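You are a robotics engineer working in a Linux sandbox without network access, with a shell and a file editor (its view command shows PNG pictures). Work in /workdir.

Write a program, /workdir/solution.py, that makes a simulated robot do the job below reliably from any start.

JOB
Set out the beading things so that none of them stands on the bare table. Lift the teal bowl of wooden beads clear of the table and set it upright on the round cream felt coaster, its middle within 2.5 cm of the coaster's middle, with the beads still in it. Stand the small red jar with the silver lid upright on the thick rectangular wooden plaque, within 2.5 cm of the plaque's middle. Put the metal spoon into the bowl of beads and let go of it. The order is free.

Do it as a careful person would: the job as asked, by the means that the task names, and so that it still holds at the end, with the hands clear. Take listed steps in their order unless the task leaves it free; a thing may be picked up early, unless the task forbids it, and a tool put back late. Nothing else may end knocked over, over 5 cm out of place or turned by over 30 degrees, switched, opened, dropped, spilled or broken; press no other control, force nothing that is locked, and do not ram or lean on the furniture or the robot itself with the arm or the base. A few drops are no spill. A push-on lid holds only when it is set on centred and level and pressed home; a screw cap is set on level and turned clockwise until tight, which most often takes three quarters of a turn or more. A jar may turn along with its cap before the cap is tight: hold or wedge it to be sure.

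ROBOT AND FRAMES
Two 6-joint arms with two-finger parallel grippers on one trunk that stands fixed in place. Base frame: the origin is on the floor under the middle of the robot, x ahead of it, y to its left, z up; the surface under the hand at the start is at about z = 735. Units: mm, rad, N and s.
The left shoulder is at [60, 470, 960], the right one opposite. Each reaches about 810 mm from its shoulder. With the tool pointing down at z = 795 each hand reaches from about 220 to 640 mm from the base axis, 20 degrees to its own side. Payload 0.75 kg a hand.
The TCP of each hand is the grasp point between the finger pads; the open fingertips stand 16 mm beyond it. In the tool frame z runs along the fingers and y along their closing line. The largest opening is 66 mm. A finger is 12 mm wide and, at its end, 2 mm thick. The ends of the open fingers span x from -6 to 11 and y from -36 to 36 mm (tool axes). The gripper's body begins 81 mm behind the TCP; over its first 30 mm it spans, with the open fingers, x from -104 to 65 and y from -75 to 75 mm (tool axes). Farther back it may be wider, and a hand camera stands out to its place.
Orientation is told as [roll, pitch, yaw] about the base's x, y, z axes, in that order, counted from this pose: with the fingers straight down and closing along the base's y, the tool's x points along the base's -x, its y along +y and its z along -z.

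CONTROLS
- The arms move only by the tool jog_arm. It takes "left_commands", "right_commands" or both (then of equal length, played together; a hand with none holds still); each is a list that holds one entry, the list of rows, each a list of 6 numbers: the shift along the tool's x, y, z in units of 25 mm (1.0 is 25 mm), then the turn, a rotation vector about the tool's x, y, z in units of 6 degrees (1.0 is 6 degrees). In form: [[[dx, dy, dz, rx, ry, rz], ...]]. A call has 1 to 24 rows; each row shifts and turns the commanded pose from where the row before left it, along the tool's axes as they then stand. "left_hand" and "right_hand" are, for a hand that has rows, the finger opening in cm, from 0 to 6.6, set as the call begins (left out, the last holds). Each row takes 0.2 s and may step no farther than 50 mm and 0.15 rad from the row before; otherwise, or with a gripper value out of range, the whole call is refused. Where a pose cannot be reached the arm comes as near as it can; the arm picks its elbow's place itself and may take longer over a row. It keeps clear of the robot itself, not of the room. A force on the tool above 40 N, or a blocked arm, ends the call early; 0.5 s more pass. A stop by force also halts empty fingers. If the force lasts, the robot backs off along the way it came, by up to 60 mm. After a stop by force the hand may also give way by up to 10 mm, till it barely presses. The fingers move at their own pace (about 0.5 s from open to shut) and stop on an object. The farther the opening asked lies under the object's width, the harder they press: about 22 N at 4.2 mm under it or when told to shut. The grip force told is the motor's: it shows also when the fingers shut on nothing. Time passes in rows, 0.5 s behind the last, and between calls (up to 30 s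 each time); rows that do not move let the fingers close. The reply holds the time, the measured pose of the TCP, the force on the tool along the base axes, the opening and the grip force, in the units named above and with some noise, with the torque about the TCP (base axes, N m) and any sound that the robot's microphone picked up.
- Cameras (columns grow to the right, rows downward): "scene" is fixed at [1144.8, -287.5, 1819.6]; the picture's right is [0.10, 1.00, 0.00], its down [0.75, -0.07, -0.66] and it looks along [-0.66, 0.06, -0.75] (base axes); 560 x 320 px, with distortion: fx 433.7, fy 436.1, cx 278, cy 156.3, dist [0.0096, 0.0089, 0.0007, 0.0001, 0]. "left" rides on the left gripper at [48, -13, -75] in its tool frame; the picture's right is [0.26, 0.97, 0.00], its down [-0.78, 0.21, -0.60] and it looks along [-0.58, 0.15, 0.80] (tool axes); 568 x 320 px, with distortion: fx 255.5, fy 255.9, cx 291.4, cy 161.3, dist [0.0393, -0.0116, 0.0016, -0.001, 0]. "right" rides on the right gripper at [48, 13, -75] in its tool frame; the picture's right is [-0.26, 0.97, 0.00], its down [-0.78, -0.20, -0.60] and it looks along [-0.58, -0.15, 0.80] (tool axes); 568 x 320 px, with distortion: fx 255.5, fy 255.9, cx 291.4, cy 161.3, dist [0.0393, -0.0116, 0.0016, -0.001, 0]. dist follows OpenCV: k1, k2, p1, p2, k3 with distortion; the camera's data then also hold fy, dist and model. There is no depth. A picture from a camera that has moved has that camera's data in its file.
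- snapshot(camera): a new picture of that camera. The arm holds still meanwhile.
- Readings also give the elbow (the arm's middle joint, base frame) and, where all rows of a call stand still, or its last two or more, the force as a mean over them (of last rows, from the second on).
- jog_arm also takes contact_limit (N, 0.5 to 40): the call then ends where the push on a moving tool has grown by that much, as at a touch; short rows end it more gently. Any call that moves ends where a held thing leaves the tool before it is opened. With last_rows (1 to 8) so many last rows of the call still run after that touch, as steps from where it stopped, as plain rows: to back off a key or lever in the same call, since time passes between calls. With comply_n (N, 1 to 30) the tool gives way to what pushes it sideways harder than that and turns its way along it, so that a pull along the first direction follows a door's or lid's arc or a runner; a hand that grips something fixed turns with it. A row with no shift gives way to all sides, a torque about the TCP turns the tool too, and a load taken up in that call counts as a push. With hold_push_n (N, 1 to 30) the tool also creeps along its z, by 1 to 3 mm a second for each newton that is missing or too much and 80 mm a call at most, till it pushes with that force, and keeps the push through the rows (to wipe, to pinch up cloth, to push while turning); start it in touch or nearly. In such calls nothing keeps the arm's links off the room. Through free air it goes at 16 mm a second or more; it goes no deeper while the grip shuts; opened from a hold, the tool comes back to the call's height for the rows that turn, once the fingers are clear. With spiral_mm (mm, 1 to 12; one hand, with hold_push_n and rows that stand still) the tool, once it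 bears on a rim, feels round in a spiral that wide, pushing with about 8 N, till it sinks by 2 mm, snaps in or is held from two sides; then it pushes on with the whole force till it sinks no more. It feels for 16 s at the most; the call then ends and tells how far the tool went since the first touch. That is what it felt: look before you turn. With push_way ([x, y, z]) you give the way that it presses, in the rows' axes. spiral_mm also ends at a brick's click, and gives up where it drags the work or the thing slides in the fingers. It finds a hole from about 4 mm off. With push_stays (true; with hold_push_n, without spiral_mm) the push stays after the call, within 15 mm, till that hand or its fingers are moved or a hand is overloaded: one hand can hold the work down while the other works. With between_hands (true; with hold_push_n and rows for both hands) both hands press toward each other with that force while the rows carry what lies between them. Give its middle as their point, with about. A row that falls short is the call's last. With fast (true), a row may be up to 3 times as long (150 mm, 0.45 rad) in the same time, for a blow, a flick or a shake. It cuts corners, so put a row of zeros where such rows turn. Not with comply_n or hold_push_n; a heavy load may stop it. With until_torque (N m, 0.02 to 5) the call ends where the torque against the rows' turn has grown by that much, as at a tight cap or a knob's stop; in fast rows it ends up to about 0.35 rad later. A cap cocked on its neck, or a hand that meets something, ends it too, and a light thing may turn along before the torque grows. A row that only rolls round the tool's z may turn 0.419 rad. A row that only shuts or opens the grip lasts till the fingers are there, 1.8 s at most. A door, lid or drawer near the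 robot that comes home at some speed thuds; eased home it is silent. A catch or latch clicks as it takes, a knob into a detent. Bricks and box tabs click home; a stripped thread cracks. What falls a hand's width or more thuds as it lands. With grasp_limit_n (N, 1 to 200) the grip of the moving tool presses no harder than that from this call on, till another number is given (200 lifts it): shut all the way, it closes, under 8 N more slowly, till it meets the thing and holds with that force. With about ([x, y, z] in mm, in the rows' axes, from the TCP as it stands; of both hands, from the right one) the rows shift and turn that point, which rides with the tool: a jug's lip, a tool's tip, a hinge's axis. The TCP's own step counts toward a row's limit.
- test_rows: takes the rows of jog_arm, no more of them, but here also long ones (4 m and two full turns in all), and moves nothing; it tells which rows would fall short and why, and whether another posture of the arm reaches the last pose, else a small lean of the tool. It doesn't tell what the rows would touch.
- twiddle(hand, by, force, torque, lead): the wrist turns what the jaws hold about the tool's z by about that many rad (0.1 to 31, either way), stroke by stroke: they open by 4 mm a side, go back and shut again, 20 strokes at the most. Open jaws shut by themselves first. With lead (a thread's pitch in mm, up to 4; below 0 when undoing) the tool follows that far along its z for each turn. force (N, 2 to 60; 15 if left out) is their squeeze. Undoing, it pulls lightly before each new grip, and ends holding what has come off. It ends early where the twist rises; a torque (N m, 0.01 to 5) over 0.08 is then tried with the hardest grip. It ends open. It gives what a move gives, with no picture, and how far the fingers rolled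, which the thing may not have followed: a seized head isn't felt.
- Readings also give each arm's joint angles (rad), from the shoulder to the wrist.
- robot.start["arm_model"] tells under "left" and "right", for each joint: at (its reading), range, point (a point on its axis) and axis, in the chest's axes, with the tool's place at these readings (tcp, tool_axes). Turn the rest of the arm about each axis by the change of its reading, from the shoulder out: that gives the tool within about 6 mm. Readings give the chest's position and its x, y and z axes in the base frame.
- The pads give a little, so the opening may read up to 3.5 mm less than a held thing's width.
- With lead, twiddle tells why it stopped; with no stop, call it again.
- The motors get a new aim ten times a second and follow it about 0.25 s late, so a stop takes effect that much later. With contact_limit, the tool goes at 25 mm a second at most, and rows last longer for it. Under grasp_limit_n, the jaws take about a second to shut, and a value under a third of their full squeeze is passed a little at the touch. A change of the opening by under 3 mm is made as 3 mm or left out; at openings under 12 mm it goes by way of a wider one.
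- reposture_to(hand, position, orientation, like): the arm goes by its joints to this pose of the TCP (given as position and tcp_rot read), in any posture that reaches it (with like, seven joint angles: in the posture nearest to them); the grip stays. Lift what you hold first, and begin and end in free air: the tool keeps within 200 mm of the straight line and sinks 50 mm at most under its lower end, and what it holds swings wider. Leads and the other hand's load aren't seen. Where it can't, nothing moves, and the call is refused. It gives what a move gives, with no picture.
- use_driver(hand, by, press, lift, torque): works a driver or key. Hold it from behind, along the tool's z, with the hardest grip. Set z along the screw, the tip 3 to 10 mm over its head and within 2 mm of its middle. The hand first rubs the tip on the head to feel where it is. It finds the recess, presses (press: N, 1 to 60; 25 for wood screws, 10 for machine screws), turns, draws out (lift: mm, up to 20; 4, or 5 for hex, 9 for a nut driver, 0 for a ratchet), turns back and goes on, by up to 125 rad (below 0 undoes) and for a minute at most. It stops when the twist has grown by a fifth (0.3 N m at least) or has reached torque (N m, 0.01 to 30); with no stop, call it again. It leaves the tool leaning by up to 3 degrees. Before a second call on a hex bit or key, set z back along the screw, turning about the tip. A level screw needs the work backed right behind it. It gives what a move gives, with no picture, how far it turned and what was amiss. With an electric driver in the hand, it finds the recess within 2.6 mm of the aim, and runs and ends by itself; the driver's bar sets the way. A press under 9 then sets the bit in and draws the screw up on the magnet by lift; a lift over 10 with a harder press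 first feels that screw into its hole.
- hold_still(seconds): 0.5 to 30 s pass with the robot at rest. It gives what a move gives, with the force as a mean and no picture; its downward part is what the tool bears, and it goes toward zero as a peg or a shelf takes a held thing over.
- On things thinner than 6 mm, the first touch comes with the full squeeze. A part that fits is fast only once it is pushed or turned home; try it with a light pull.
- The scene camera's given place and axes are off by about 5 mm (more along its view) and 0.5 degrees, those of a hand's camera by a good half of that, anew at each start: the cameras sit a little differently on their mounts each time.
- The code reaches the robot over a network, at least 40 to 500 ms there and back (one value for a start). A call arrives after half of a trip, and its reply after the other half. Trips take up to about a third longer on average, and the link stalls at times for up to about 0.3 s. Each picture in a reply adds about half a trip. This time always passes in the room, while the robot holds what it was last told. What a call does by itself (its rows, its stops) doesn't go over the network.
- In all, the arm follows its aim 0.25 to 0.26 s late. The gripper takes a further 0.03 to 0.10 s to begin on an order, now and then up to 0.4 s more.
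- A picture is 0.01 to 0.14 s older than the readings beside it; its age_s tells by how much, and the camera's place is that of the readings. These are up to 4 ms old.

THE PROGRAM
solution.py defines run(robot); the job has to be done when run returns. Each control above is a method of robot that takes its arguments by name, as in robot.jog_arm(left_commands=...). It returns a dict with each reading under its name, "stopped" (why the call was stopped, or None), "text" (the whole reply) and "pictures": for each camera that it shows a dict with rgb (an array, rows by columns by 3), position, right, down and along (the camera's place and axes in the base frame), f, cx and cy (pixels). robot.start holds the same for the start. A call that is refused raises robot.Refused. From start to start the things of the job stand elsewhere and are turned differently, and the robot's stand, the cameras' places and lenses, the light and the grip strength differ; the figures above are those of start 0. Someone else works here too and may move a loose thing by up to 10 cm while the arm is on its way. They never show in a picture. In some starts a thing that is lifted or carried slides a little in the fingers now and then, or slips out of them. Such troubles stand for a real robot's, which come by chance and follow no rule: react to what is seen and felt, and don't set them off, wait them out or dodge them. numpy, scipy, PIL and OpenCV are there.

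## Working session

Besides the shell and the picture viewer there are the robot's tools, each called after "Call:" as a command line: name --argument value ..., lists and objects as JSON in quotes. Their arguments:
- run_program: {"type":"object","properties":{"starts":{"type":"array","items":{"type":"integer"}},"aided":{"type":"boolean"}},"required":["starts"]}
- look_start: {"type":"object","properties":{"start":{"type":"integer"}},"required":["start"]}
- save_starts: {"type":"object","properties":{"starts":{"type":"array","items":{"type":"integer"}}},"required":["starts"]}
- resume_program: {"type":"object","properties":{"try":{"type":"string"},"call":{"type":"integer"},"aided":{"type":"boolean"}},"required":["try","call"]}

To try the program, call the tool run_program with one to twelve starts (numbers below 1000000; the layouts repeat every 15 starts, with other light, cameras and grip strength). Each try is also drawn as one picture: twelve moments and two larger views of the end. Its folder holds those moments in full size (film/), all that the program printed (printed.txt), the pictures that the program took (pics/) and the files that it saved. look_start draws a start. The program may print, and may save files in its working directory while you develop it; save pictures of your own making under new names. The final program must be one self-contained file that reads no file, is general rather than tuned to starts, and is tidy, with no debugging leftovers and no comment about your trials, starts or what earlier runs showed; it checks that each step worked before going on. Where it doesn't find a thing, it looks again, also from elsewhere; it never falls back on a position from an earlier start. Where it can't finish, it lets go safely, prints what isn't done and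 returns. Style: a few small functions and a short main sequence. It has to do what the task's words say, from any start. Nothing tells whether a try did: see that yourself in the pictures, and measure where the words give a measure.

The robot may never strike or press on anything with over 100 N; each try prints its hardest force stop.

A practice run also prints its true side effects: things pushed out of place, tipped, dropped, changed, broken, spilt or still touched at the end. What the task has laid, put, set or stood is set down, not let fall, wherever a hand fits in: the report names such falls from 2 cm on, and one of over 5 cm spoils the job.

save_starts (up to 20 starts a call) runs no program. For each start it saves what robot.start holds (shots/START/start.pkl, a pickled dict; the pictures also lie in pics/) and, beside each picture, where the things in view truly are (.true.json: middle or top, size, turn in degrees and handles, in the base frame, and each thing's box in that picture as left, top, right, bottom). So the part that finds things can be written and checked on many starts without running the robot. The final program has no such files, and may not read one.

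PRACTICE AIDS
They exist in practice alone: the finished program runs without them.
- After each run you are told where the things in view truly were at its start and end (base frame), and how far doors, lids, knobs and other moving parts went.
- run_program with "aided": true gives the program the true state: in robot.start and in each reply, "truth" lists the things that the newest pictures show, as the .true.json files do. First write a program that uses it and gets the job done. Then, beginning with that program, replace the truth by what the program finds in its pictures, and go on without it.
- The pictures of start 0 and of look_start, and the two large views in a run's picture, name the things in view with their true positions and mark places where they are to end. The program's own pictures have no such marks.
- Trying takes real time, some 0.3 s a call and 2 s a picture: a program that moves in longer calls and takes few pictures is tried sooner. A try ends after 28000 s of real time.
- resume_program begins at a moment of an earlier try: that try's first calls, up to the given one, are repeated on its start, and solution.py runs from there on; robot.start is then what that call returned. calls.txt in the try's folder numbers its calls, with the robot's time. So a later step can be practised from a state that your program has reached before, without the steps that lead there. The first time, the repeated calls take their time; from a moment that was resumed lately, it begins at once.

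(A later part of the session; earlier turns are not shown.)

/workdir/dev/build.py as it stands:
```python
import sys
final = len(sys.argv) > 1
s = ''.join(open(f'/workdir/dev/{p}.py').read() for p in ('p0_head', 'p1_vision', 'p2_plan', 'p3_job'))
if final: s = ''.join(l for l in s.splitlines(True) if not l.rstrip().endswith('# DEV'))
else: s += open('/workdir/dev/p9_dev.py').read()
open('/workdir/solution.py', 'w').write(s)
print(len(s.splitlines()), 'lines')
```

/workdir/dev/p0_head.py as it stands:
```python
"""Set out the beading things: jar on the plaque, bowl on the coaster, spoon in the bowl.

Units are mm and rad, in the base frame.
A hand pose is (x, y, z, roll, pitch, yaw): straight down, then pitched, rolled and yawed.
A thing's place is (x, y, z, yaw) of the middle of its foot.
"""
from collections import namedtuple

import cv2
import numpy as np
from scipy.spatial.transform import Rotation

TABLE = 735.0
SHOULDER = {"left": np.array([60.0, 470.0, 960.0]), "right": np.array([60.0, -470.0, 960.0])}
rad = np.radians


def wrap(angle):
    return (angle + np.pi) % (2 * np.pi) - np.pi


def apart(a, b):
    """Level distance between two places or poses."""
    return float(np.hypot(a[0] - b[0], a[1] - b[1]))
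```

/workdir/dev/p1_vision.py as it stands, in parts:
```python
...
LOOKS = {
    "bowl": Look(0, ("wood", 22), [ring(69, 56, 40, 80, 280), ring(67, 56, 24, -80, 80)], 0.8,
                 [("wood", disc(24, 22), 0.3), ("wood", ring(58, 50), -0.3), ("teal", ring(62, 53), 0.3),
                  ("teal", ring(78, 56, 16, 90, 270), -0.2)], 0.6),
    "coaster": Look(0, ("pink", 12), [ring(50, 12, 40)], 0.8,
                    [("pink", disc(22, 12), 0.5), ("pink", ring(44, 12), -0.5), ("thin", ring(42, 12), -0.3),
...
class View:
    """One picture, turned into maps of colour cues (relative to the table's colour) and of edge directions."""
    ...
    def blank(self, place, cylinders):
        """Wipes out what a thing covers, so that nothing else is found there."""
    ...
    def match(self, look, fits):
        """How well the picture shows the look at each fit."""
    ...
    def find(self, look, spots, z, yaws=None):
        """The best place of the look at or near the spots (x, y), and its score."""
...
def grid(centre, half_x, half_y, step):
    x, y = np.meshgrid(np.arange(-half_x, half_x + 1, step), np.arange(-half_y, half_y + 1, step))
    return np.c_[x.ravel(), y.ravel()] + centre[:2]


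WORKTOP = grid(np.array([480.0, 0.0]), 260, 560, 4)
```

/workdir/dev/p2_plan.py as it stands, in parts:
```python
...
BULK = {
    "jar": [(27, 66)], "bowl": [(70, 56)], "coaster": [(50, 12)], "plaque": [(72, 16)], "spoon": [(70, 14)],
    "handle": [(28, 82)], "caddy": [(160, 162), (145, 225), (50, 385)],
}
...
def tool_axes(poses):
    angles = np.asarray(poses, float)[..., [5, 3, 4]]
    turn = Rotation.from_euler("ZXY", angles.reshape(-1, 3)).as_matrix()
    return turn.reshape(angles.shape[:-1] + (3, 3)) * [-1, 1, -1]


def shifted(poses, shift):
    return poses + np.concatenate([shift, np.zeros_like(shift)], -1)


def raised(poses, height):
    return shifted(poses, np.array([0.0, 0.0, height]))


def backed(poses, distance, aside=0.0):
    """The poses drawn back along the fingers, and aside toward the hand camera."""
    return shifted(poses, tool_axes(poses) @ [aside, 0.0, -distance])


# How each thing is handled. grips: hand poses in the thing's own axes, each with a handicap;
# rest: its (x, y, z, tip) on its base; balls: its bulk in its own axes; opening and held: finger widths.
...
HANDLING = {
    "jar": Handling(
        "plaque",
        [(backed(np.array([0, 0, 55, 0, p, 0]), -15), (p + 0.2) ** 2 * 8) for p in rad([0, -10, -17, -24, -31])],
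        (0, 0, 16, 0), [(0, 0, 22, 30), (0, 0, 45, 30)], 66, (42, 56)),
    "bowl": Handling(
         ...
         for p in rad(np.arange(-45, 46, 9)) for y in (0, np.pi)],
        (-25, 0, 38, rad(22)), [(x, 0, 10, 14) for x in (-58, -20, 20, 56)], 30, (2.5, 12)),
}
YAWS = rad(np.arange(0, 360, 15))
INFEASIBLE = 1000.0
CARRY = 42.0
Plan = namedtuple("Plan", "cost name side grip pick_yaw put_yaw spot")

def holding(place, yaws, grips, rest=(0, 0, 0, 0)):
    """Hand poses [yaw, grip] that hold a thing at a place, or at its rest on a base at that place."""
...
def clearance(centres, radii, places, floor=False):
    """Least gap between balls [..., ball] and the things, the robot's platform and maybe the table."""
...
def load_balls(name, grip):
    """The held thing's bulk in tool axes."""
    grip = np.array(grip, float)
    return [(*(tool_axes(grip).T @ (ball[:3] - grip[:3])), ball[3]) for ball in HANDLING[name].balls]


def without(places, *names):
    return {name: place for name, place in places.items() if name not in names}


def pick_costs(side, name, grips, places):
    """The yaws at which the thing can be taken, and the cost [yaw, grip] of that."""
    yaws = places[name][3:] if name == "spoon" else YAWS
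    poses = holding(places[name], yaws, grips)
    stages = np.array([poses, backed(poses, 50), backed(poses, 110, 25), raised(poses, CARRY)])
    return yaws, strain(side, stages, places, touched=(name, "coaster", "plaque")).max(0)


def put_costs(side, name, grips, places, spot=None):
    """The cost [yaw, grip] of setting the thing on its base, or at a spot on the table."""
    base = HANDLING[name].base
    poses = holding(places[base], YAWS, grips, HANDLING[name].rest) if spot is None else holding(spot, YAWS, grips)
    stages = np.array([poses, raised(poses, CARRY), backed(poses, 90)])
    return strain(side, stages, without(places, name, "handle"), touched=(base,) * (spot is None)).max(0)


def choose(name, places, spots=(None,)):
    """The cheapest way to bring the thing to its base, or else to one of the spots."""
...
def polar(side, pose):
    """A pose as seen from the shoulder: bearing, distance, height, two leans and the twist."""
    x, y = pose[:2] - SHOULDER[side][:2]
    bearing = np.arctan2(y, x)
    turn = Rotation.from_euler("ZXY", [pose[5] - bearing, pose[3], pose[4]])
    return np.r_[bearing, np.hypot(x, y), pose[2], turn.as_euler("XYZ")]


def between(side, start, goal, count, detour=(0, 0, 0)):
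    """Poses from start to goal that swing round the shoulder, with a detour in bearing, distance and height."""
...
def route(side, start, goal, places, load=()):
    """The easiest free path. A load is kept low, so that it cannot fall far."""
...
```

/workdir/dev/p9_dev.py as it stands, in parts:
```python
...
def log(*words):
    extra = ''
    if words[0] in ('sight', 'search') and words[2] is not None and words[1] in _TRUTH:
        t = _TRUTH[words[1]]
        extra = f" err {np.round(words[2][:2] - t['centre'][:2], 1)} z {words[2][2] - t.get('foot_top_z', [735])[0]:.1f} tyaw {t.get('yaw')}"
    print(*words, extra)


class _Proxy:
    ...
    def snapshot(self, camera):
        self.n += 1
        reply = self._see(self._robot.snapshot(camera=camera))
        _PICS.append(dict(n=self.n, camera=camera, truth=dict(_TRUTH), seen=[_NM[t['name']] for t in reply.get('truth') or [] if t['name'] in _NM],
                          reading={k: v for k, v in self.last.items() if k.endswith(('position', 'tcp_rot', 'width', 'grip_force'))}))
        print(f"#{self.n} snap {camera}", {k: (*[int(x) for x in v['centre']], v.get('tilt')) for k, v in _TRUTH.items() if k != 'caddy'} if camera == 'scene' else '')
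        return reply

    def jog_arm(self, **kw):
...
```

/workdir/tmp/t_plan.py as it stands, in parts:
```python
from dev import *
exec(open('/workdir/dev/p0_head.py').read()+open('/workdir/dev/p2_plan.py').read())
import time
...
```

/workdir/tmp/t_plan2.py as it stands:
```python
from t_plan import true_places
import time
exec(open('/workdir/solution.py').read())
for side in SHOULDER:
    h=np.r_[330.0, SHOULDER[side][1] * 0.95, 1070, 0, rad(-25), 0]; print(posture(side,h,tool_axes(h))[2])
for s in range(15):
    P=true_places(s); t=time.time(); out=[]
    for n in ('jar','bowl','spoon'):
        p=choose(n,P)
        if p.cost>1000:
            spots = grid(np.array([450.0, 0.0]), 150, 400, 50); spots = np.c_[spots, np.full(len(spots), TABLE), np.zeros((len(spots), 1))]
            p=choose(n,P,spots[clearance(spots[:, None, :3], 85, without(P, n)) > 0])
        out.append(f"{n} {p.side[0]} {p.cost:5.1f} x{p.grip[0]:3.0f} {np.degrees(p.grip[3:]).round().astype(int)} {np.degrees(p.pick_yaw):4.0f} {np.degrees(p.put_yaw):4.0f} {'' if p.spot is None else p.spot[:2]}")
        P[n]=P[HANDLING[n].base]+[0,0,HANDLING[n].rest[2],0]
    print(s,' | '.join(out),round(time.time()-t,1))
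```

View /workdir/tmp/m.png

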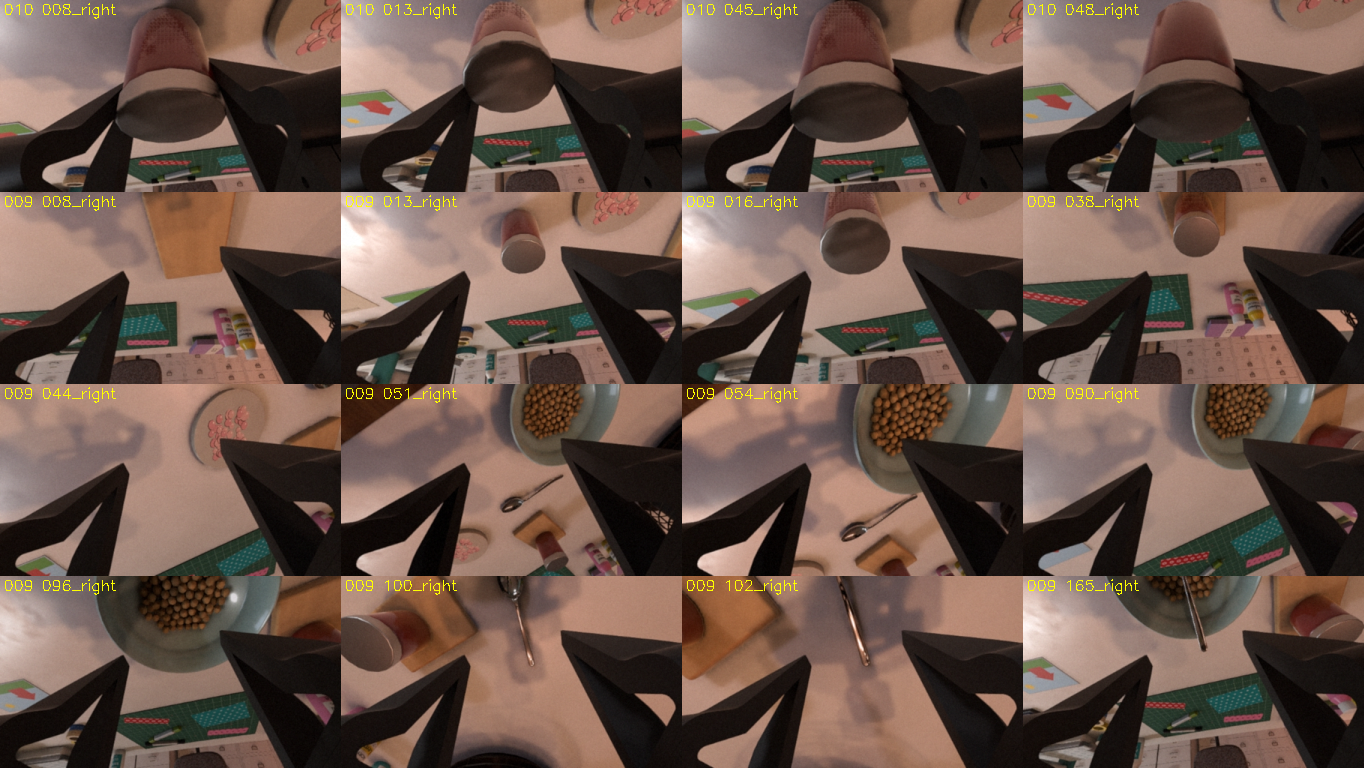

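```bash
cd /workdir; python - <<'E'
p='dev/p2_plan.py'; s=open(p).read()
a=s.index('def backed'); b=s.index('# How each thing')
s=s[:a]+'''def backed(poses, distance):
    """The poses drawn back along the fingers."""
    return shifted(poses, -distance * tool_axes(poses)[..., 2])


def viewpoint(poses, place, distance):
    """The poses drawn back, and aside so that the hand's camera has the thing at the place well in view."""
    axes = tool_axes(poses)
    offset = np.einsum("...ij,...i->...j", axes, place[:3] + [0, 0, 20] - poses[..., :3])
    aside = np.clip(offset[..., :1] + 0.55 * (offset[..., 2:] + distance) - 7, 0, 0.55 * distance)
    return shifted(backed(poses, distance), aside * axes[..., 0] * [1, 1, 0])


'''+s[b:]
s=s.replace("stages = np.array([poses, backed(poses, 50), backed(poses, 110, 25), raised(poses, CARRY)])",
 "stages = np.array([poses, raised(poses, CARRY), *(viewpoint(poses, places[name], d) for d in (NEAR, FAR))])")
s=s.replace('''    poses = holding(places[base], YAWS, grips, HANDLING[name].rest) if spot is None else holding(spot, YAWS, grips)
    stages = np.array([poses, raised(poses, CARRY), backed(poses, 90)])''','''    place, rest = (places[base], HANDLING[name].rest) if spot is None else (spot, (0, 0, 0, 0))
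    poses = holding(place, YAWS, grips, rest)
    stages = np.array([poses, raised(poses, HOVER), *(viewpoint(poses, place, d) for d in (NEAR, CLEAR))])''')
s=s.replace("CARRY = 42.0\n","CARRY, HOVER = 54.0, 38.0  # heights of a load over the table and over its goal\nNEAR, CLEAR, FAR = 55.0, 85.0, 110.0  # how far the hand stands back to look\n")
s=s.replace("30, (2.5, 12)),","30, (0.8, 12)),")
open(p,'w').write(s)
E
cat > dev/p3_job.py <<'E'
# ---------------------------------------------------------------- acting

class Trouble(Exception):
    """A step did not go as planned: look again and start it anew."""


class Arm:
    def __init__(self, robot, side):
        self.robot, self.side, self.reading = robot, side, robot.start
        self.home = np.r_[330.0, SHOULDER[side][1] * 0.95, 1070, 0, rad(-25), 0]

    @property
    def pose(self):
        yaw, roll, pitch = Rotation.from_euler("xyz", self.reading[self.side + "_tcp_rot"]).as_euler("ZXY")
        return np.r_[self.reading[self.side + "_position"], roll, pitch, yaw]

    def holds(self, name):
        low, high = HANDLING[name].held
        return low < self.reading[self.side + "_grip_width"] < high and self.reading[self.side + "_grip_force"] > 8

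    def jog(self, rows, **options):
        try:
            self.reading = self.robot.jog_arm(**{self.side + "_commands": [rows.tolist()]}, **options)
        except self.robot.Refused as refusal:
            raise Trouble(refusal)
        if self.reading["stopped"]:
            raise Trouble(self.reading["stopped"])

    def grip(self, opening):
        self.jog(np.zeros((4, 6)), **{self.side + "_hand": opening / 10})

    def follow(self, path, pace=20):
        """Runs through the poses, at up to pace mm a row."""
        poses = [self.pose]
        for goal in path:
            change = abs(polar(self.side, goal) - polar(self.side, poses[-1]))
            count = max(np.linalg.norm((goal - poses[-1])[:3]) / pace, (change[0] + change[3:].sum()) / 0.13)
            poses.extend(between(self.side, poses[-1], goal, int(count) + 1)[1:])
        axes = tool_axes(poses)
        inward = axes[:-1].transpose(0, 2, 1)
        rows = np.hstack([np.einsum("nij,nj->ni", inward, np.diff(poses, axis=0)[:, :3]) / 25,
                          Rotation.from_matrix(inward @ axes[1:]).as_rotvec() / rad(6)])
        for part in np.array_split(rows, (len(rows) + 23) // 24):
            self.jog(part)

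    def move(self, goal, within=3.0):
        """Goes to a near pose, and makes up for what the joints' friction swallows."""
        for _ in range(4):
            if np.linalg.norm((goal - self.pose)[:3]) < within:
                return
            self.follow([goal], 12)
        if np.linalg.norm((goal - self.pose)[:3]) > within + 8:
            raise Trouble("the hand did not arrive")

    def travel(self, goal, places, load=(), within=10.0):
        if np.linalg.norm((goal - self.pose)[:3]) > within:
            self.follow(route(self.side, self.pose, goal, places, load)[1:], 20 if load else 35)
            self.move(goal, within)

    def step_down(self, goal):
        pose = self.pose
        error = np.r_[(goal - pose)[:2], 0, wrap(goal - pose)[3:]]
        self.follow([raised(pose + 0.4 * error, -3)])

    def lower(self, goal, beyond):
        """Steps down over the goal till something bears the hand, or it is that far beyond the goal."""
        heights = [self.pose[2]]
        while heights[-1] > goal[2] - beyond:
            self.step_down(goal)
            heights.append(self.pose[2])
            steps = 2 if heights[-1] < goal[2] + 8 else 3
            slack_taken_up = heights[0] - heights[-1] > 4 or len(heights) > 9
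            if slack_taken_up and len(heights) > steps and heights[-1 - steps] - heights[-1] < steps:
                break
        log("lower", np.round(np.array(heights) - goal[2], 1))  # DEV

    def view(self):
        picture = self.robot.snapshot(camera=self.side)["pictures"][self.side]
        return View(picture, backed(self.pose, -16)[:3])

    def sight(self, name, place, reach):
        """The thing's place as the hand's camera shows it, within reach of where it is expected."""
        look = LOOKS[name]
        yaws = place[3] + rad(np.arange(-15, 16, 5)) if look.period else None
        found, score = self.view().find(look, grid(place, reach, reach, 3), place[2], yaws)
        log("sight", name, found, round(score, 2))  # DEV
        if score < 0.8 * look.least:
            raise Trouble(f"the {name} is not where it should be")
        return np.r_[found[:2], place[2], found[3] if look.period else place[3]]


class Room:
    """Where the things are, as far as the cameras have shown."""

    def __init__(self, robot):
        self.robot, self.places, self.scores, self.scene = robot, {}, {}, None
        self.arms = {side: Arm(robot, side) for side in SHOULDER}

    def missing(self):
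        return [name for name in THINGS if name not in self.places and not (name == "spoon" and "handle" in self.places)]

    def search(self, view, name, spots):
        """The best place of a thing in a view, on the table or on its base, and its score."""
        for other, place in without(self.places, name, "handle").items():
            if {name, other} not in ({"jar", "plaque"}, {"bowl", "coaster"}):
                spots = spots[np.hypot(*(spots - place[:2]).T) > BULK[other][0][0] - 5]
        place, score = view.find(LOOKS[name], spots, TABLE)
        base = self.places.get(HANDLING[name].base) if name in ("jar", "bowl") else None
        if place is not None and base is not None and apart(place, base) < 55:
            place, score = view.find(LOOKS[name], grid(place, 24, 24, 4), TABLE + HANDLING[name].rest[2])
        log("search", name, place, round(score, 2))  # DEV
        return place, score

    def note(self, view, names):
        """Finds the things in a view. A known one counts as moved only where it shows clearly better elsewhere."""
        moved = False
        for name in names:
            known, least = self.places.get(name), LOOKS[name].least
            if known is not None:
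                stay = view.match(LOOKS[name], np.r_[known, 0, 0][None])[0]
                least = max(least, stay + 0.15, 0.75 * self.scores.get(name, 0))
            place, score = self.search(view, name, WORKTOP if known is None else grid(known, 128, 128, 4))
            if score > least:
                self.places[name] = place
                self.scores.setdefault(name, score)
                moved |= known is not None and apart(place, known) > 12
            if name == "caddy" and name in self.places:
                view.blank(self.places[name], BULK[name])
        return moved

    def glance(self, *names):
        """Takes a scene picture. True if one of the things has moved."""
        self.scene = View(self.robot.snapshot(camera="scene")["pictures"]["scene"])
        if "caddy" in self.places:
            self.scene.blank(self.places["caddy"], BULK["caddy"])
        return self.note(self.scene, names)

    def park(self):
        for arm in self.arms.values():
            if arm.pose[2] < TABLE + 85:
                arm.move(backed(arm.pose, CLEAR), within=20)
            arm.travel(arm.home, self.places, within=25)

    def survey(self):
        """With the hands out of the way, looks for all things: by the scene camera, then by those of the hands."""
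        self.park()
        self.glance(*(name for name in THINGS[1:] if name in self.places))
        self.note(self.scene, self.missing())
        for side, turn in (("left", 0), ("right", 0), ("left", -0.7), ("right", 0.7)):
            if self.missing():
                arm = self.arms[side]
                arm.follow([arm.home + [0, 0, 0, 0, 0, turn]])
                self.note(arm.view(), self.missing())

    def free_spots(self, name):
        """Places on the bare table, well away from the other things."""
        spots = grid(np.array([450.0, 0.0]), 150, 400, 50)
        spots = np.c_[spots, np.full(len(spots), TABLE), np.zeros((len(spots), 3))]
        bare = self.scene.match(LOOKS["bare table"], spots) > LOOKS["bare table"].least
        return spots[bare & (clearance(spots[:, None, :3], 85, without(self.places, name)) > 0), :4]

    def undone(self):
        places = self.places
        return [name for name, handling in HANDLING.items() if not (
            "handle" in places if name == "spoon" else
            name in places and handling.base in places and apart(places[name], places[handling.base]) < 16)]


THINGS = ["caddy", "plaque", "jar", "bowl", "coaster", "spoon"]


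def goal_of(plan, places):
    """The place on which the thing is to be set, and the hand's pose that does so."""
    handling = HANDLING[plan.name]
    place, rest = (places[handling.base], handling.rest) if plan.spot is None else (plan.spot, (0, 0, 0, 0))
    return place, holding(place, plan.put_yaw, plan.grip, rest)[0, 0]


def measure_base(room, arm, plan):
    """Looks at the base from close by. Returns how far the hand's view of it differs from the room's."""
    place, pose = goal_of(plan, room.places)
    arm.travel(viewpoint(pose, place, NEAR), room.places)
    return (arm.sight(HANDLING[plan.name].base, place, 48) - place) * [1, 1, 0, 0]


def take(room, arm, plan, shift):
    """Closes in on the thing under the hand's camera and grips it. Returns the hand's pose."""
    name, place = plan.name, room.places[plan.name] + shift

    def pose():
        return holding(place, place[3] if name == "spoon" else plan.pick_yaw, plan.grip)[0, 0]

    arm.travel(viewpoint(pose(), place, FAR), room.places)
    if room.glance(HANDLING[name].base, name):
        raise Trouble("something has been moved")
    place = arm.sight(name, place, 48)
    arm.move(viewpoint(pose(), place, NEAR + 5 * (name == "jar")), within=5)
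    place = arm.sight(name, place, 18)
    arm.grip(HANDLING[name].opening)
    if name == "spoon":
        arm.follow([raised(pose(), 24)], 8)
        arm.lower(pose(), 12)
        arm.grip(14)
        arm.step_down(arm.pose)
    else:
        arm.move(pose())
    log("grasp", name, pose(), arm.pose - pose())  # DEV
    arm.grip(0)
    return pose()


def deliver(room, arm, plan, shift):
    """Lifts the gripped thing, carries it over its goal and sets it down."""
    name = plan.name

    def check_grip():
        if not arm.holds(name):
            raise Trouble(f"the {name} is not in the fingers")

    check_grip()
    arm.move(raised(arm.pose, CARRY), within=6)
    for _ in range(3):
        check_grip()
        pose = shifted(goal_of(plan, room.places)[1], shift[:3])
        arm.travel(raised(pose, HOVER), without(room.places, name, "handle"), load_balls(name, plan.grip), within=5)
        if not room.glance(HANDLING[name].base):
            break
    check_grip()
    arm.lower(pose, 3 if name == "spoon" and plan.spot is None else 12)
    log("put", name, pose, arm.pose - pose)  # DEV


def put_back(room, arm, plan, pose):
    """After a mishap, sets what the hand still holds down where it was taken, or else where it is."""
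    with suppress(Trouble):
        arm.travel(raised(pose, HOVER), without(room.places, plan.name, "handle"), load_balls(plan.name, plan.grip))
    with suppress(Trouble):
        arm.lower(np.r_[arm.pose[:2], pose[2], arm.pose[3:]], 12)


def let_go(arm, name, place):
    for _ in range(3):
        with suppress(Trouble):
            arm.grip(HANDLING[name].opening)
            arm.move(viewpoint(arm.pose, place, CLEAR), within=15)
            arm.grip(66)
            return


def transfer(room, name):
    """Brings a thing to its base, or to a handier spot if one grip cannot do that, and looks where it came to rest."""
    if {name, HANDLING[name].base} - set(room.places):
        raise Trouble(f"the {name} or the {HANDLING[name].base} is not to be seen")
    plan = choose(name, room.places)
    if plan.cost > INFEASIBLE:
        plan = choose(name, room.places, room.free_spots(name))
    log("plan", plan.name, plan.side, round(plan.cost, 1), plan.grip[:3], np.degrees([*plan.grip[3:], plan.pick_yaw, plan.put_yaw]), plan.spot)  # DEV
    if plan.cost > INFEASIBLE:
        raise Trouble(f"the {name} is out of reach")
    arm = room.arms[plan.side]
    arm.grip(66)
    shift = measure_base(room, arm, plan) if plan.spot is None else np.zeros(4)
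    pose = take(room, arm, plan, shift)
    try:
        deliver(room, arm, plan, shift)
    except Trouble:
        if arm.holds(name):
            put_back(room, arm, plan, pose)
        raise
    finally:
        room.places.pop(name)
        let_go(arm, name, np.r_[arm.pose[:2], TABLE])
    if plan.spot is None:
        rest = np.r_[room.places[HANDLING[name].base][:3] + shift[:3], plan.put_yaw]
        if name == "spoon":
            room.places["handle"] = arm.sight("handle", rest, 12) - shift
        else:
            room.places[name] = arm.sight(name, rest + [0, 0, HANDLING[name].rest[2], 0], 36) - shift


def run(robot):
    room = Room(robot)
    room.note(View(robot.start["pictures"]["scene"]), ["caddy"])
    room.park()  # DEV
    room.arms["left"].view()  # DEV
    room.arms["right"].view()  # DEV
    for _ in range(12):
        try:
            room.survey()
            if not room.undone():
                break
            transfer(room, room.undone()[0])
        except Trouble as trouble:
            print("Trying again:", trouble)
    print("Not done:", room.undone())
E
sed -i 's/^from collections import namedtuple/from collections import namedtuple\nfrom contextlib import suppress/' dev/p0_head.py
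python dev/build.py; cd tmp; OMP_NUM_THREADS=1 python t_plan2.py | cut -c1-170
```

```text
784 lines
[np.float64(20.885922822258014), np.float64(1.4783661892981603), np.float64(7.586880196208074), np.float64(9.395743764550312), np.float64(4.362563329072231)]
[np.float64(20.885922822258014), np.float64(1.4783661892981603), np.float64(7.586880196208074), np.float64(9.395743764550312), np.float64(4.362563329072231)]
0 jar r   1.1 x  4 [  0 -17   0]    0   15  | bowl r   0.7 x  0 [16  0  0]  345    0  | spoon r   2.1 x-21 [ -8   9 180]  -96  195  0.3
1 jar r   0.9 x  3 [  0 -10   0]   45  315  | bowl r   0.5 x  0 [16  0  0]   15   15  | spoon r   3.9 x-25 [  8 -27   0]    5   15  0.3
2 jar r   0.8 x  4 [  0 -17   0]    0    0  | bowl r   0.5 x  0 [16  0  0]    0   15  | spoon r   5.5 x-23 [-16 -18   0]  106   75  0.3
3 jar r   7.3 x  8 [  0 -31   0]  270   45  | bowl r   0.5 x  0 [16  0  0]   15   45  | spoon l  11.7 x 11 [  8 -18 180]  148  105  0.3
4 jar r   1.0 x  4 [  0 -17   0]  345   15  | bowl r   0.6 x  0 [16  0  0]   45    0  | spoon l  20.5 x 15 [16 36  0] -131  135  0.3
5 jar r   1.6 x  0 [0 0 0]  255    0  | bowl r   0.4 x  0 [16  0  0]   45  345  | spoon r  13.2 x 13 [16 27  0]  -85  105  0.3
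6 jar r   3.0 x  8 [  0 -31   0]  315   45  | bowl l   0.6 x  0 [16  0  0]  285  195  | spoon l   6.5 x-33 [ 16   9 180]   66   15  0.3
7 jar r   1.0 x  4 [  0 -17   0]   45   15  | bowl l   0.5 x  0 [16  0  0]  285  225  | spoon r  13.9 x 15 [  8 -36 180] -151  285 [ 350. -250.] 1.2
8 jar r   0.9 x  4 [  0 -17   0]   30   30  | bowl r   0.5 x  0 [16  0  0]   15   15  | spoon l   8.3 x 11 [ 0 18  0]  156  135  0.3
9 jar r   1.3 x  4 [  0 -17   0]   15   30  | bowl l   1.6 x  0 [16  0  0]  345  210  | spoon l   9.2 x 11 [16 18  0] -138  150  0.3
10 jar r   1.9 x  6 [  0 -24   0]   90   30  | bowl r   0.5 x  0 [16  0  0]   15   60  | spoon r  13.0 x-37 [ 24  27 180]  103  240  0.3
11 jar r   0.9 x  4 [  0 -17   0]   15   15  | bowl l   0.8 x  0 [16  0  0]  270  195  | spoon l  11.3 x -6 [ 24   0 180]   77   60  0.3
12 jar r   1.6 x  6 [  0 -24   0]  225   15  | bowl r   0.5 x  0 [-16   0   0]  135   30  | spoon r   3.7 x-35 [ -8 -18   0]   83   75  0.3
13 jar r   2.9 x  8 [  0 -31   0]  330   45  | bowl l   1.1 x  0 [16  0  0]   15  165  | spoon l   4.4 x-13 [ 0 18  0]  -99  150  0.3
14 jar r   1.4 x  4 [  0 -17   0]    0   30  | bowl r   0.9 x  0 [16  0  0]   15   75  | spoon l  18.9 x 17 [  0 -45 180]  139  150 [450. -50.] 1.0
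```

Call:
run_program --starts '[3,4,5,7,10,14]' --aided true

```text
start 3: the program ran to its end; ended at 505 s after 239 calls; force stops 4, the hardest at 56 N; side effects: none; picture: runs/011_start3/film.png
truly, at the start (base frame, mm): wood bead bowl middle [340.0, 50.0, 763.0], turned -146.0 degrees; wool coaster middle [312.0, -185.0, 741.0], turned -180.0 degrees; bead jar middle [419.0, -302.0, 768.0], turned 38.0 degrees; wooden plaque middle [583.0, -27.0, 743.0], turned 16.0 degrees; bead spoon middle [530.0, 110.0, 742.0], turned 148.0 degrees; black caddy cup middle [587.0, 297.0, 827.0], turned -90.0 degrees; felt pen middle [585.0, 382.0, 860.0], turned -90.0 degrees; black caddy cup middle [693.0, 268.0, 827.0], turned -90.0 degrees; turning tool caddy basket middle [654.0, 335.0, 804.0], turned to -0.0 degrees (shut 0.0, open 360.0)
truly, at the end (base frame, mm): wood bead bowl middle [341.0, -155.0, 775.0], turned -151.0 degrees; wool coaster middle [331.0, -160.0, 741.0], turned 177.0 degrees; bead jar middle [585.0, -42.0, 784.0], turned 157.0 degrees; wooden plaque middle [583.0, -27.0, 743.0], turned 16.0 degrees; bead spoon middle [530.0, 110.0, 742.0], turned 148.0 degrees; felt pen middle [585.0, 382.0, 860.0], turned -90.0 degrees; felt pen middle [595.0, 434.0, 860.0], turned -91.0 degrees; black caddy cup middle [616.0, 403.0, 827.0], turned -90.0 degrees; black caddy cup middle [587.0, 297.0, 827.0], turned -90.0 degrees; turning tool caddy basket middle [654.0, 335.0, 804.0], turned to -0.0 degrees (shut 0.0, open 360.0)
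truly, parts that move: turning tool caddy basket turns from 0 (shut) to 360 (open) degrees: -0 at the start, -0 to -0 on the way, -0 at the end
 'coaster': (331, -160, 741, 0), 'jar': (585, -42, 784, 0), 'plaque': (583, -27, 743, 0), 'spoon': (530, 110, 742, 0)}
search plaque [583.4  -27.88 735.     0.29] 1.01  err [ 0.4 -0.9] z 0.0 tyaw 16.0
search jar [584.18 -44.27 751.     0.03] 0.6  err [-0.8 -2.3] z 0.0 tyaw 157.0
search bowl [ 339.45 -159.61  747.      0.16] 1.06  err [-1.6 -4.6] z 0.0 tyaw -151.0
search coaster [ 308.13 -312.12  735.      0.23] 0.27  err [ -22.9 -152.1] z 0.0 tyaw 177.0
search spoon [526.85 107.32 735.     2.6 ] 1.35  err [-3.2 -2.7] z 0.0 tyaw 148.0
plan bowl right 0.7 [ 0. 64. 43.] [-16.   0.   0.  30.  30.] None 
  #236 r t496.2 n4 [330.7, -443.6, 1063.3] [  0 -24   0] F [5.3, 2.3, -4.6] w 65.6 0.2  
  #237 r t500.3 n16 [331.5, -293.6, 959.1] [ -6 -11  16] F [-9.3, -8.7, -3.9] w 65.6 0.0  
  #238 r t504.5 n16 [249.0, -139.1, 847.4] [-17  -1  30] F [-3.9, -15.2, 0.5] w 65.6 0.1  
#239 snap right 
sight coaster None 0.0 
Trying again: the coaster is not where it should be
Not done: ['bowl', 'spoon']

start 4: the program ran to its end; ended at 222 s after 150 calls; force stops 0; side effects: none; picture: runs/011_start4/film.png
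truly, at the start (base frame, mm): wood bead bowl middle [298.0, -53.0, 763.0], turned 6.0 degrees; wool coaster middle [305.0, -221.0, 741.0], turned -180.0 degrees; bead jar middle [387.0, -343.0, 768.0], turned 24.0 degrees; wooden plaque middle [587.0, -216.0, 743.0], turned -100.0 degrees; bead spoon middle [560.0, 134.0, 742.0], turned -131.0 degrees; chipboard picture postcard middle [580.0, -560.0, 736.0], turned -90.0 degrees; black caddy cup middle [537.0, 297.0, 827.0], turned -90.0 degrees; black caddy cup middle [643.0, 268.0, 827.0], turned -90.0 degrees; felt pen middle [535.0, 382.0, 860.0], turned -90.0 degrees; chipboard postcard middle [520.0, -720.0, 736.0], turned -90.0 degrees; felt pen middle [587.0, 372.0, 860.0], turned -91.0 degrees; turning tool caddy basket middle [604.0, 335.0, 804.0], turned to -0.0 degrees (shut 0.0, open 360.0); paint bottle middle [750.0, 45.0, 784.0], turned -140.0 degrees
truly, at the end (base frame, mm): wood bead bowl middle [302.0, -182.0, 774.0], turned -45.0 degrees; wool coaster middle [306.0, -220.0, 741.0], turned -179.0 degrees; bead jar middle [586.0, -218.0, 784.0], turned 54.0 degrees; wooden plaque middle [587.0, -216.0, 743.0], turned -100.0 degrees; bead spoon middle [318.0, -200.0, 791.0], turned 122.0 degrees; felt pen middle [545.0, 434.0, 860.0], turned -91.0 degrees; felt pen middle [535.0, 382.0, 860.0], turned -90.0 degrees; felt pen middle [596.0, 424.0, 860.0], turned -90.0 degrees; felt pen middle [587.0, 372.0, 860.0], turned -91.0 degrees; black caddy cup middle [566.0, 403.0, 827.0], turned -90.0 degrees; black caddy cup middle [537.0, 297.0, 827.0], turned -90.0 degrees; felt pen middle [651.0, 405.0, 860.0], turned -91.0 degrees; felt pen middle [641.0, 353.0, 860.0], turned -90.0 degrees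; turning tool caddy basket middle [604.0, 335.0, 804.0], turned to 0.0 degrees (shut 0.0, open 360.0); black caddy cup middle [672.0, 374.0, 827.0], turned -90.0 degrees; felt pen middle [703.0, 395.0, 860.0], turned -90.0 degrees
truly, parts that move: turning tool caddy basket turns from 0 (shut) to 360 (open) degrees: -0 at the start, -0 to -0 on the way, 0 at the end
, 26)}
search plaque [ 589.15 -212.85  735.      1.39] 0.91  err [2.2 3.2] z 0.0 tyaw -100.0
search jar [ 586.1  -215.41  751.      0.13] 0.7  err [0.1 2.6] z 0.0 tyaw 54.0
search bowl [ 305.1  -176.46  747.      0.2 ] 0.84  err [3.1 5.5] z 1.0 tyaw -45.0
search coaster None 0.0 
plan bowl right 1309.8 [  0. -64.  43.] [16. 24.  0. 15.  0.] [ 300. -350.  735.    0.] 
Trying again: the bowl is out of reach
#150 snap scene {'bowl': (302, -182, 774, 0), 'coaster': (306, -220, 741, 0), 'jar': (586, -218, 784, 0), 'plaque': (587, -216, 743, 0), 'spoon': (318, -200, 791, 26)}
search plaque [ 589.25 -212.75  735.      1.39] 0.89  err [2.2 3.3] z 0.0 tyaw -100.0
search jar [ 586.08 -215.53  751.      0.35] 0.71  err [0.1 2.5] z 0.0 tyaw 54.0
search bowl [ 305.21 -176.36  747.     -0.05] 0.85  err [3.2 5.6] z 1.0 tyaw -45.0
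search coaster None 0.0 
plan bowl right 1309.8 [  0. -64.  43.] [16. 24.  0. 15.  0.] [ 300. -350.  735.    0.] 
Trying again: the bowl is out of reach
Not done: ['bowl']

start 5: the program ran to its end; ended at 219 s after 147 calls; force stops 0; side effects: none; picture: runs/011_start5/film.png
truly, at the start (base frame, mm): wood bead bowl middle [285.0, -38.0, 763.0], turned 135.0 degrees; wool coaster middle [395.0, -351.0, 741.0], turned 103.0 degrees; bead jar middle [278.0, -415.0, 768.0], turned 141.0 degrees; wooden plaque middle [537.0, -281.0, 743.0], turned 17.0 degrees; bead spoon middle [527.0, 30.0, 742.0], turned -85.0 degrees; black caddy cup middle [537.0, 197.0, 827.0], turned -90.0 degrees; felt pen middle [535.0, 282.0, 860.0], turned -90.0 degrees; black caddy cup middle [643.0, 168.0, 827.0], turned -90.0 degrees; felt pen middle [587.0, 272.0, 860.0], turned -91.0 degrees; turning tool caddy basket middle [604.0, 235.0, 804.0], turned to -0.0 degrees (shut 0.0, open 360.0); felt pen middle [544.0, 334.0, 860.0], turned -91.0 degrees; felt pen middle [641.0, 253.0, 860.0], turned -90.0 degrees; black caddy cup middle [566.0, 303.0, 827.0], turned -90.0 degrees; felt pen middle [596.0, 324.0, 860.0], turned -90.0 degrees; felt pen middle [693.0, 244.0, 860.0], turned -91.0 degrees; felt pen middle [651.0, 305.0, 860.0], turned -91.0 degrees
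truly, at the end (base frame, mm): wood bead bowl middle [373.0, -376.0, 775.0], turned 70.0 degrees; wool coaster middle [396.0, -351.0, 741.0], turned 103.0 degrees; bead jar middle [535.0, -282.0, 784.0], turned -101.0 degrees; wooden plaque middle [537.0, -281.0, 743.0], turned 17.0 degrees; bead spoon middle [363.0, -355.0, 791.0], turned -82.0 degrees; felt pen middle [544.0, 334.0, 860.0], turned -91.0 degrees; felt pen middle [535.0, 282.0, 860.0], turned -90.0 degrees; felt pen middle [596.0, 324.0, 860.0], turned -90.0 degrees; black caddy cup middle [566.0, 303.0, 827.0], turned -90.0 degrees; felt pen middle [587.0, 272.0, 860.0], turned -91.0 degrees; felt pen middle [651.0, 305.0, 860.0], turned -91.0 degrees; black caddy cup middle [537.0, 197.0, 827.0], turned -90.0 degrees; felt pen middle [641.0, 253.0, 860.0], turned -90.0 degrees; turning tool caddy basket middle [604.0, 235.0, 804.0], turned to -0.0 degrees (shut 0.0, open 360.0)
truly, parts that move: turning tool caddy basket turns from 0 (shut) to 360 (open) degrees: -0 at the start, -0 to -0 on the way, -0 at the end
73  err [-7.3 -0.7] z 0.0 tyaw -101.0
search bowl [ 370.49 -373.    747.      0.04] 1.02  err [-2.5  3. ] z 0.0 tyaw 70.0
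search coaster [ 393.88 -348.97  735.      0.14] 0.21  err [-2.1  2. ] z 0.0 tyaw 103.0
plan bowl right 1288.0 [ 0. 64. 43.] [-16. -24.   0. 330.  15.] [ 350. -200.  735.    0.] 
Trying again: the bowl is out of reach
#147 snap scene {'bowl': (373, -376, 775, 0), 'coaster': (396, -351, 741, 0), 'jar': (535, -282, 784, 0), 'plaque': (537, -281, 743, 0), 'spoon': (363, -355, 791, 24)}
search plaque [ 532.1  -278.68  735.      0.28] 1.0  err [-4.9  2.3] z 0.0 tyaw 17.0
search jar [ 527.84 -282.86  751.      0.14] 0.73  err [-7.2 -0.9] z 0.0 tyaw -101.0
search bowl [ 370.4  -372.76  747.      0.09] 1.02  err [-2.6  3.2] z 0.0 tyaw 70.0
search coaster [ 395.67 -350.24  735.      0.  ] 0.21  err [-0.3  0.8] z 0.0 tyaw 103.0
plan bowl right 1288.0 [ 0. 64. 43.] [-16. -24.   0. 330.  15.] [ 350. -200.  735.    0.] 
Trying again: the bowl is out of reach
Not done: ['bowl']

start 7: the program ran to its end; ended at 254 s after 140 calls; force stops 0; side effects: none; picture: runs/011_start7/film.png
truly, at the start (base frame, mm): wood bead bowl middle [389.0, 100.0, 763.0], turned -157.0 degrees; wool coaster middle [371.0, -93.0, 741.0], turned 80.0 degrees; bead jar middle [384.0, -213.0, 768.0], turned -56.0 degrees; wooden plaque middle [604.0, -260.0, 743.0], turned -117.0 degrees; bead spoon middle [639.0, -87.0, 742.0], turned -151.0 degrees; black caddy cup middle [637.0, 297.0, 827.0], turned -90.0 degrees; felt pen middle [635.0, 382.0, 860.0], turned -90.0 degrees
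truly, at the end (base frame, mm): wood bead bowl middle [379.0, -92.0, 775.0], turned 135.0 degrees; wool coaster middle [372.0, -94.0, 741.0], turned 80.0 degrees; bead jar middle [603.0, -258.0, 784.0], turned -100.0 degrees; wooden plaque middle [604.0, -260.0, 743.0], turned -117.0 degrees; bead spoon middle [639.0, -87.0, 742.0], turned -151.0 degrees; felt pen middle [635.0, 382.0, 860.0], turned -90.0 degrees; felt pen middle [645.0, 434.0, 860.0], turned -91.0 degrees; felt pen middle [687.0, 372.0, 860.0], turned -91.0 degrees; black caddy cup middle [666.0, 403.0, 827.0], turned -90.0 degrees; felt pen middle [696.0, 424.0, 860.0], turned -90.0 degrees; black caddy cup middle [637.0, 297.0, 827.0], turned -90.0 degrees
truly, parts that move: turning tool caddy basket turns from 0 (shut) to 360 (open) degrees: -0 at the start, -0 to -0 on the way, -0 at the end
 [  1 -24   0] F [1.8, 0.8, -5.9] w 66.0 0.1  
#137 snap scene {'bowl': (379, -92, 775, 0), 'coaster': (372, -94, 741, 0), 'jar': (603, -258, 784, 0), 'plaque': (604, -260, 743, 0), 'spoon': (639, -87, 742, 0)}
search plaque [ 601.95 -265.69  735.      1.11] 0.94  err [-2.  -5.7] z 0.0 tyaw -117.0
search jar [ 598.43 -263.68  751.      0.21] 0.69  err [-4.6 -5.7] z 0.0 tyaw -100.0
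search bowl [382.71 -99.5  747.     0.37] 0.96  err [ 3.7 -7.5] z 0.0 tyaw 135.0
search coaster [259.33  -0.45 735.    -0.16] 0.18  err [-112.7   93.6] z 0.0 tyaw 80.0
search spoon [635.31 -90.7  735.     3.63] 1.08  err [-3.7 -3.7] z 0.0 tyaw -151.0
plan bowl right 0.3 [  0. -64.  43.] [16.  0.  0. 30. 30.] None 
  #138 r t249.6 n4 [331.2, -444.0, 1062.2] [  1 -24   0] F [4.4, 0.4, -4.0] w 66.0 0.1  
  #139 r t253.5 n16 [382.0, -186.1, 847.7] [15  0 30] F [-10.5, -7.4, -0.2] w 66.0 0.0  
#140 snap right 
sight coaster None 0.0 
Trying again: the coaster is not where it should be
Not done: ['bowl', 'spoon']

start 10: the program ran to its end; ended at 301 s after 207 calls; force stops 1, the hardest at 40 N; side effects: none; picture: runs/011_start10/film.png
truly, at the start (base frame, mm): wood bead bowl middle [345.0, 28.0, 763.0], turned -178.0 degrees; wool coaster middle [267.0, -241.0, 741.0], turned 57.0 degrees; bead jar middle [421.0, -234.0, 768.0], turned 51.0 degrees; wooden plaque middle [600.0, -158.0, 743.0], turned -15.0 degrees; bead spoon middle [497.0, 92.0, 742.0], turned 103.0 degrees; black caddy cup middle [537.0, 297.0, 827.0], turned -90.0 degrees; felt pen middle [535.0, 382.0, 860.0], turned -90.0 degrees; chipboard picture postcard middle [580.0, -560.0, 736.0], turned -90.0 degrees
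truly, at the end (base frame, mm): wood bead bowl middle [262.0, -243.0, 775.0], turned -172.0 degrees; wool coaster middle [269.0, -235.0, 741.0], turned 56.0 degrees; bead jar middle [602.0, -159.0, 784.0], turned -6.0 degrees; wooden plaque middle [600.0, -158.0, 743.0], turned -15.0 degrees; bead spoon middle [270.0, -210.0, 792.0], turned -88.0 degrees; felt pen middle [535.0, 382.0, 860.0], turned -90.0 degrees; felt pen middle [545.0, 434.0, 860.0], turned -91.0 degrees; felt pen middle [587.0, 372.0, 860.0], turned -91.0 degrees; felt pen middle [596.0, 424.0, 860.0], turned -90.0 degrees; black caddy cup middle [566.0, 403.0, 827.0], turned -90.0 degrees; black caddy cup middle [537.0, 297.0, 827.0], turned -90.0 degrees; felt pen middle [651.0, 405.0, 860.0], turned -91.0 degrees; felt pen middle [641.0, 353.0, 860.0], turned -90.0 degrees; turning tool caddy basket middle [604.0, 335.0, 804.0], turned to -0.0 degrees (shut 0.0, open 360.0); black caddy cup middle [672.0, 374.0, 827.0], turned -90.0 degrees; felt pen middle [703.0, 395.0, 860.0], turned -90.0 degrees
truly, parts that move: turning tool caddy basket turns from 0 (shut) to 360 (open) degrees: -0 at the start, -0 to -0 on the way, -0 at the end
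2] [ 24   5 101] F [-2.7, -2.1, -10.1] w 29.7 0.1  
  #202 r t290.6 n3 [305.1, -215.0, 885.1] [ 22   2 100] F [-2.5, -2.3, -10.4] w 29.7 0.1  
  #203 r t292.3 n4 [306.0, -214.1, 887.0] [ 22   2 100] F [0.1, 0.4, -7.9] w 65.8 0.0  
#204 snap right 
sight handle [ 264.89 -229.35  745.86    4.69] 0.98 
  #205 r t296.6 n16 [342.8, -334.2, 982.4] [ 4 -6 49] F [13.3, 6.4, 3.9] w 65.8 0.1  
  #206 r t300.8 n16 [328.4, -448.7, 1073.4] [  2 -26  -1] F [10.7, 3.2, 7.8] w 65.8 0.1  
#207 snap scene {'bowl': (262, -243, 775, 0), 'coaster': (269, -235, 741, 0), 'jar': (602, -159, 784, 0), 'plaque': (600, -158, 743, 0), 'spoon': (270, -210, 792, 31)}
search plaque [ 606.99 -155.71  735.      2.83] 0.93  err [7.  2.3] z 0.0 tyaw -15.0
search jar [ 605.69 -162.55  751.     -0.41] 0.68  err [ 3.7 -3.6] z 0.0 tyaw -6.0
search bowl [ 280.   -239.55  747.     -0.11] 0.73  err [18.   3.5] z 0.0 tyaw -172.0
search coaster [ 282.87 -201.14  735.      0.09] 0.27  err [13.9 33.9] z 0.0 tyaw 56.0
Not done: []

start 14: the program ran to its end; ended at 307 s after 194 calls; force stops 0; side effects: none; picture: runs/011_start14/film.png
truly, at the start (base frame, mm): wood bead bowl middle [264.0, 133.0, 763.0], turned -110.0 degrees; wool coaster middle [342.0, -192.0, 741.0], turned 86.0 degrees; bead jar middle [377.0, -299.0, 768.0], turned 57.0 degrees; wooden plaque middle [585.0, -165.0, 743.0], turned -115.0 degrees; bead spoon middle [593.0, -9.0, 742.0], turned 139.0 degrees; black caddy cup middle [537.0, 297.0, 827.0], turned -90.0 degrees; felt pen middle [535.0, 382.0, 860.0], turned -90.0 degrees; black caddy cup middle [643.0, 268.0, 827.0], turned -90.0 degrees; felt pen middle [587.0, 373.0, 860.0], turned -90.0 degrees; turning tool caddy basket middle [604.0,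 336.0, 804.0], turned to -0.0 degrees (shut 0.0, open 360.0); felt pen middle [641.0, 353.0, 860.0], turned -90.0 degrees; felt pen middle [544.0, 434.0, 860.0], turned -90.0 degrees; black caddy cup middle [565.0, 403.0, 827.0], turned -90.0 degrees
truly, at the end (base frame, mm): wood bead bowl middle [327.0, -187.0, 775.0], turned -42.0 degrees; wool coaster middle [341.0, -192.0, 741.0], turned 86.0 degrees; bead jar middle [588.0, -167.0, 784.0], turned 87.0 degrees; wooden plaque middle [585.0, -165.0, 743.0], turned -115.0 degrees; bead spoon middle [327.0, -209.0, 789.0], turned 90.0 degrees; felt pen middle [544.0, 434.0, 860.0], turned -90.0 degrees; felt pen middle [535.0, 382.0, 860.0], turned -90.0 degrees; felt pen middle [596.0, 424.0, 860.0], turned -90.0 degrees; felt pen middle [587.0, 373.0, 860.0], turned -90.0 degrees; black caddy cup middle [565.0, 403.0, 827.0], turned -90.0 degrees; black caddy cup middle [537.0, 297.0, 827.0], turned -90.0 degrees; felt pen middle [651.0, 405.0, 860.0], turned -90.0 degrees; felt pen middle [641.0, 353.0, 860.0], turned -90.0 degrees; turning tool caddy basket middle [604.0, 336.0, 804.0], turned to -0.0 degrees (shut 0.0, open 360.0); black caddy cup middle [672.0, 374.0, 827.0], turned -90.0 degrees; felt pen middle [703.0, 396.0, 860.0], turned -90.0 degrees
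truly, parts that move: turning tool caddy basket turns from 0 (shut) to 360 (open) degrees: -0 at the start, -0 to -0 on the way, -0 at the end
he coaster is not where it should be
  #190 r t300.1 n16 [327.2, -448.0, 1060.1] [  0 -23   0] F [2.5, 1.2, -7.2] w 66.0 0.0  
#191 snap scene {'bowl': (327, -187, 775, 0), 'coaster': (341, -192, 741, 0), 'jar': (588, -167, 784, 0), 'plaque': (585, -165, 743, 0), 'spoon': (327, -209, 789, 76)}
search plaque [ 581.79 -166.91  735.      1.13] 1.1  err [-3.2 -1.9] z 0.0 tyaw -115.0
search jar [ 583.77 -173.07  751.      0.02] 0.56  err [-4.2 -6.1] z 0.0 tyaw 87.0
search bowl [ 328.17 -190.69  747.     -0.14] 1.02  err [ 1.2 -3.7] z 0.0 tyaw -42.0
search coaster [ 207.56 -292.4   735.      0.04] 0.11  err [-133.4 -100.4] z 0.0 tyaw 86.0
plan bowl right 8.5 [ 0. 64. 43.] [-16. -12.   0.  90.  45.] None 
  #192 r t302.6 n4 [327.4, -448.7, 1061.3] [  1 -23   0] F [2.8, 2.1, -5.3] w 66.0 0.1  
  #193 r t306.4 n16 [263.9, -177.8, 846.0] [-18 -12  48] F [-4.5, -9.3, 2.5] w 66.0 0.1  
#194 snap right 
sight coaster None 0.0 
Trying again: the coaster is not where it should be
Not done: ['bowl']
```

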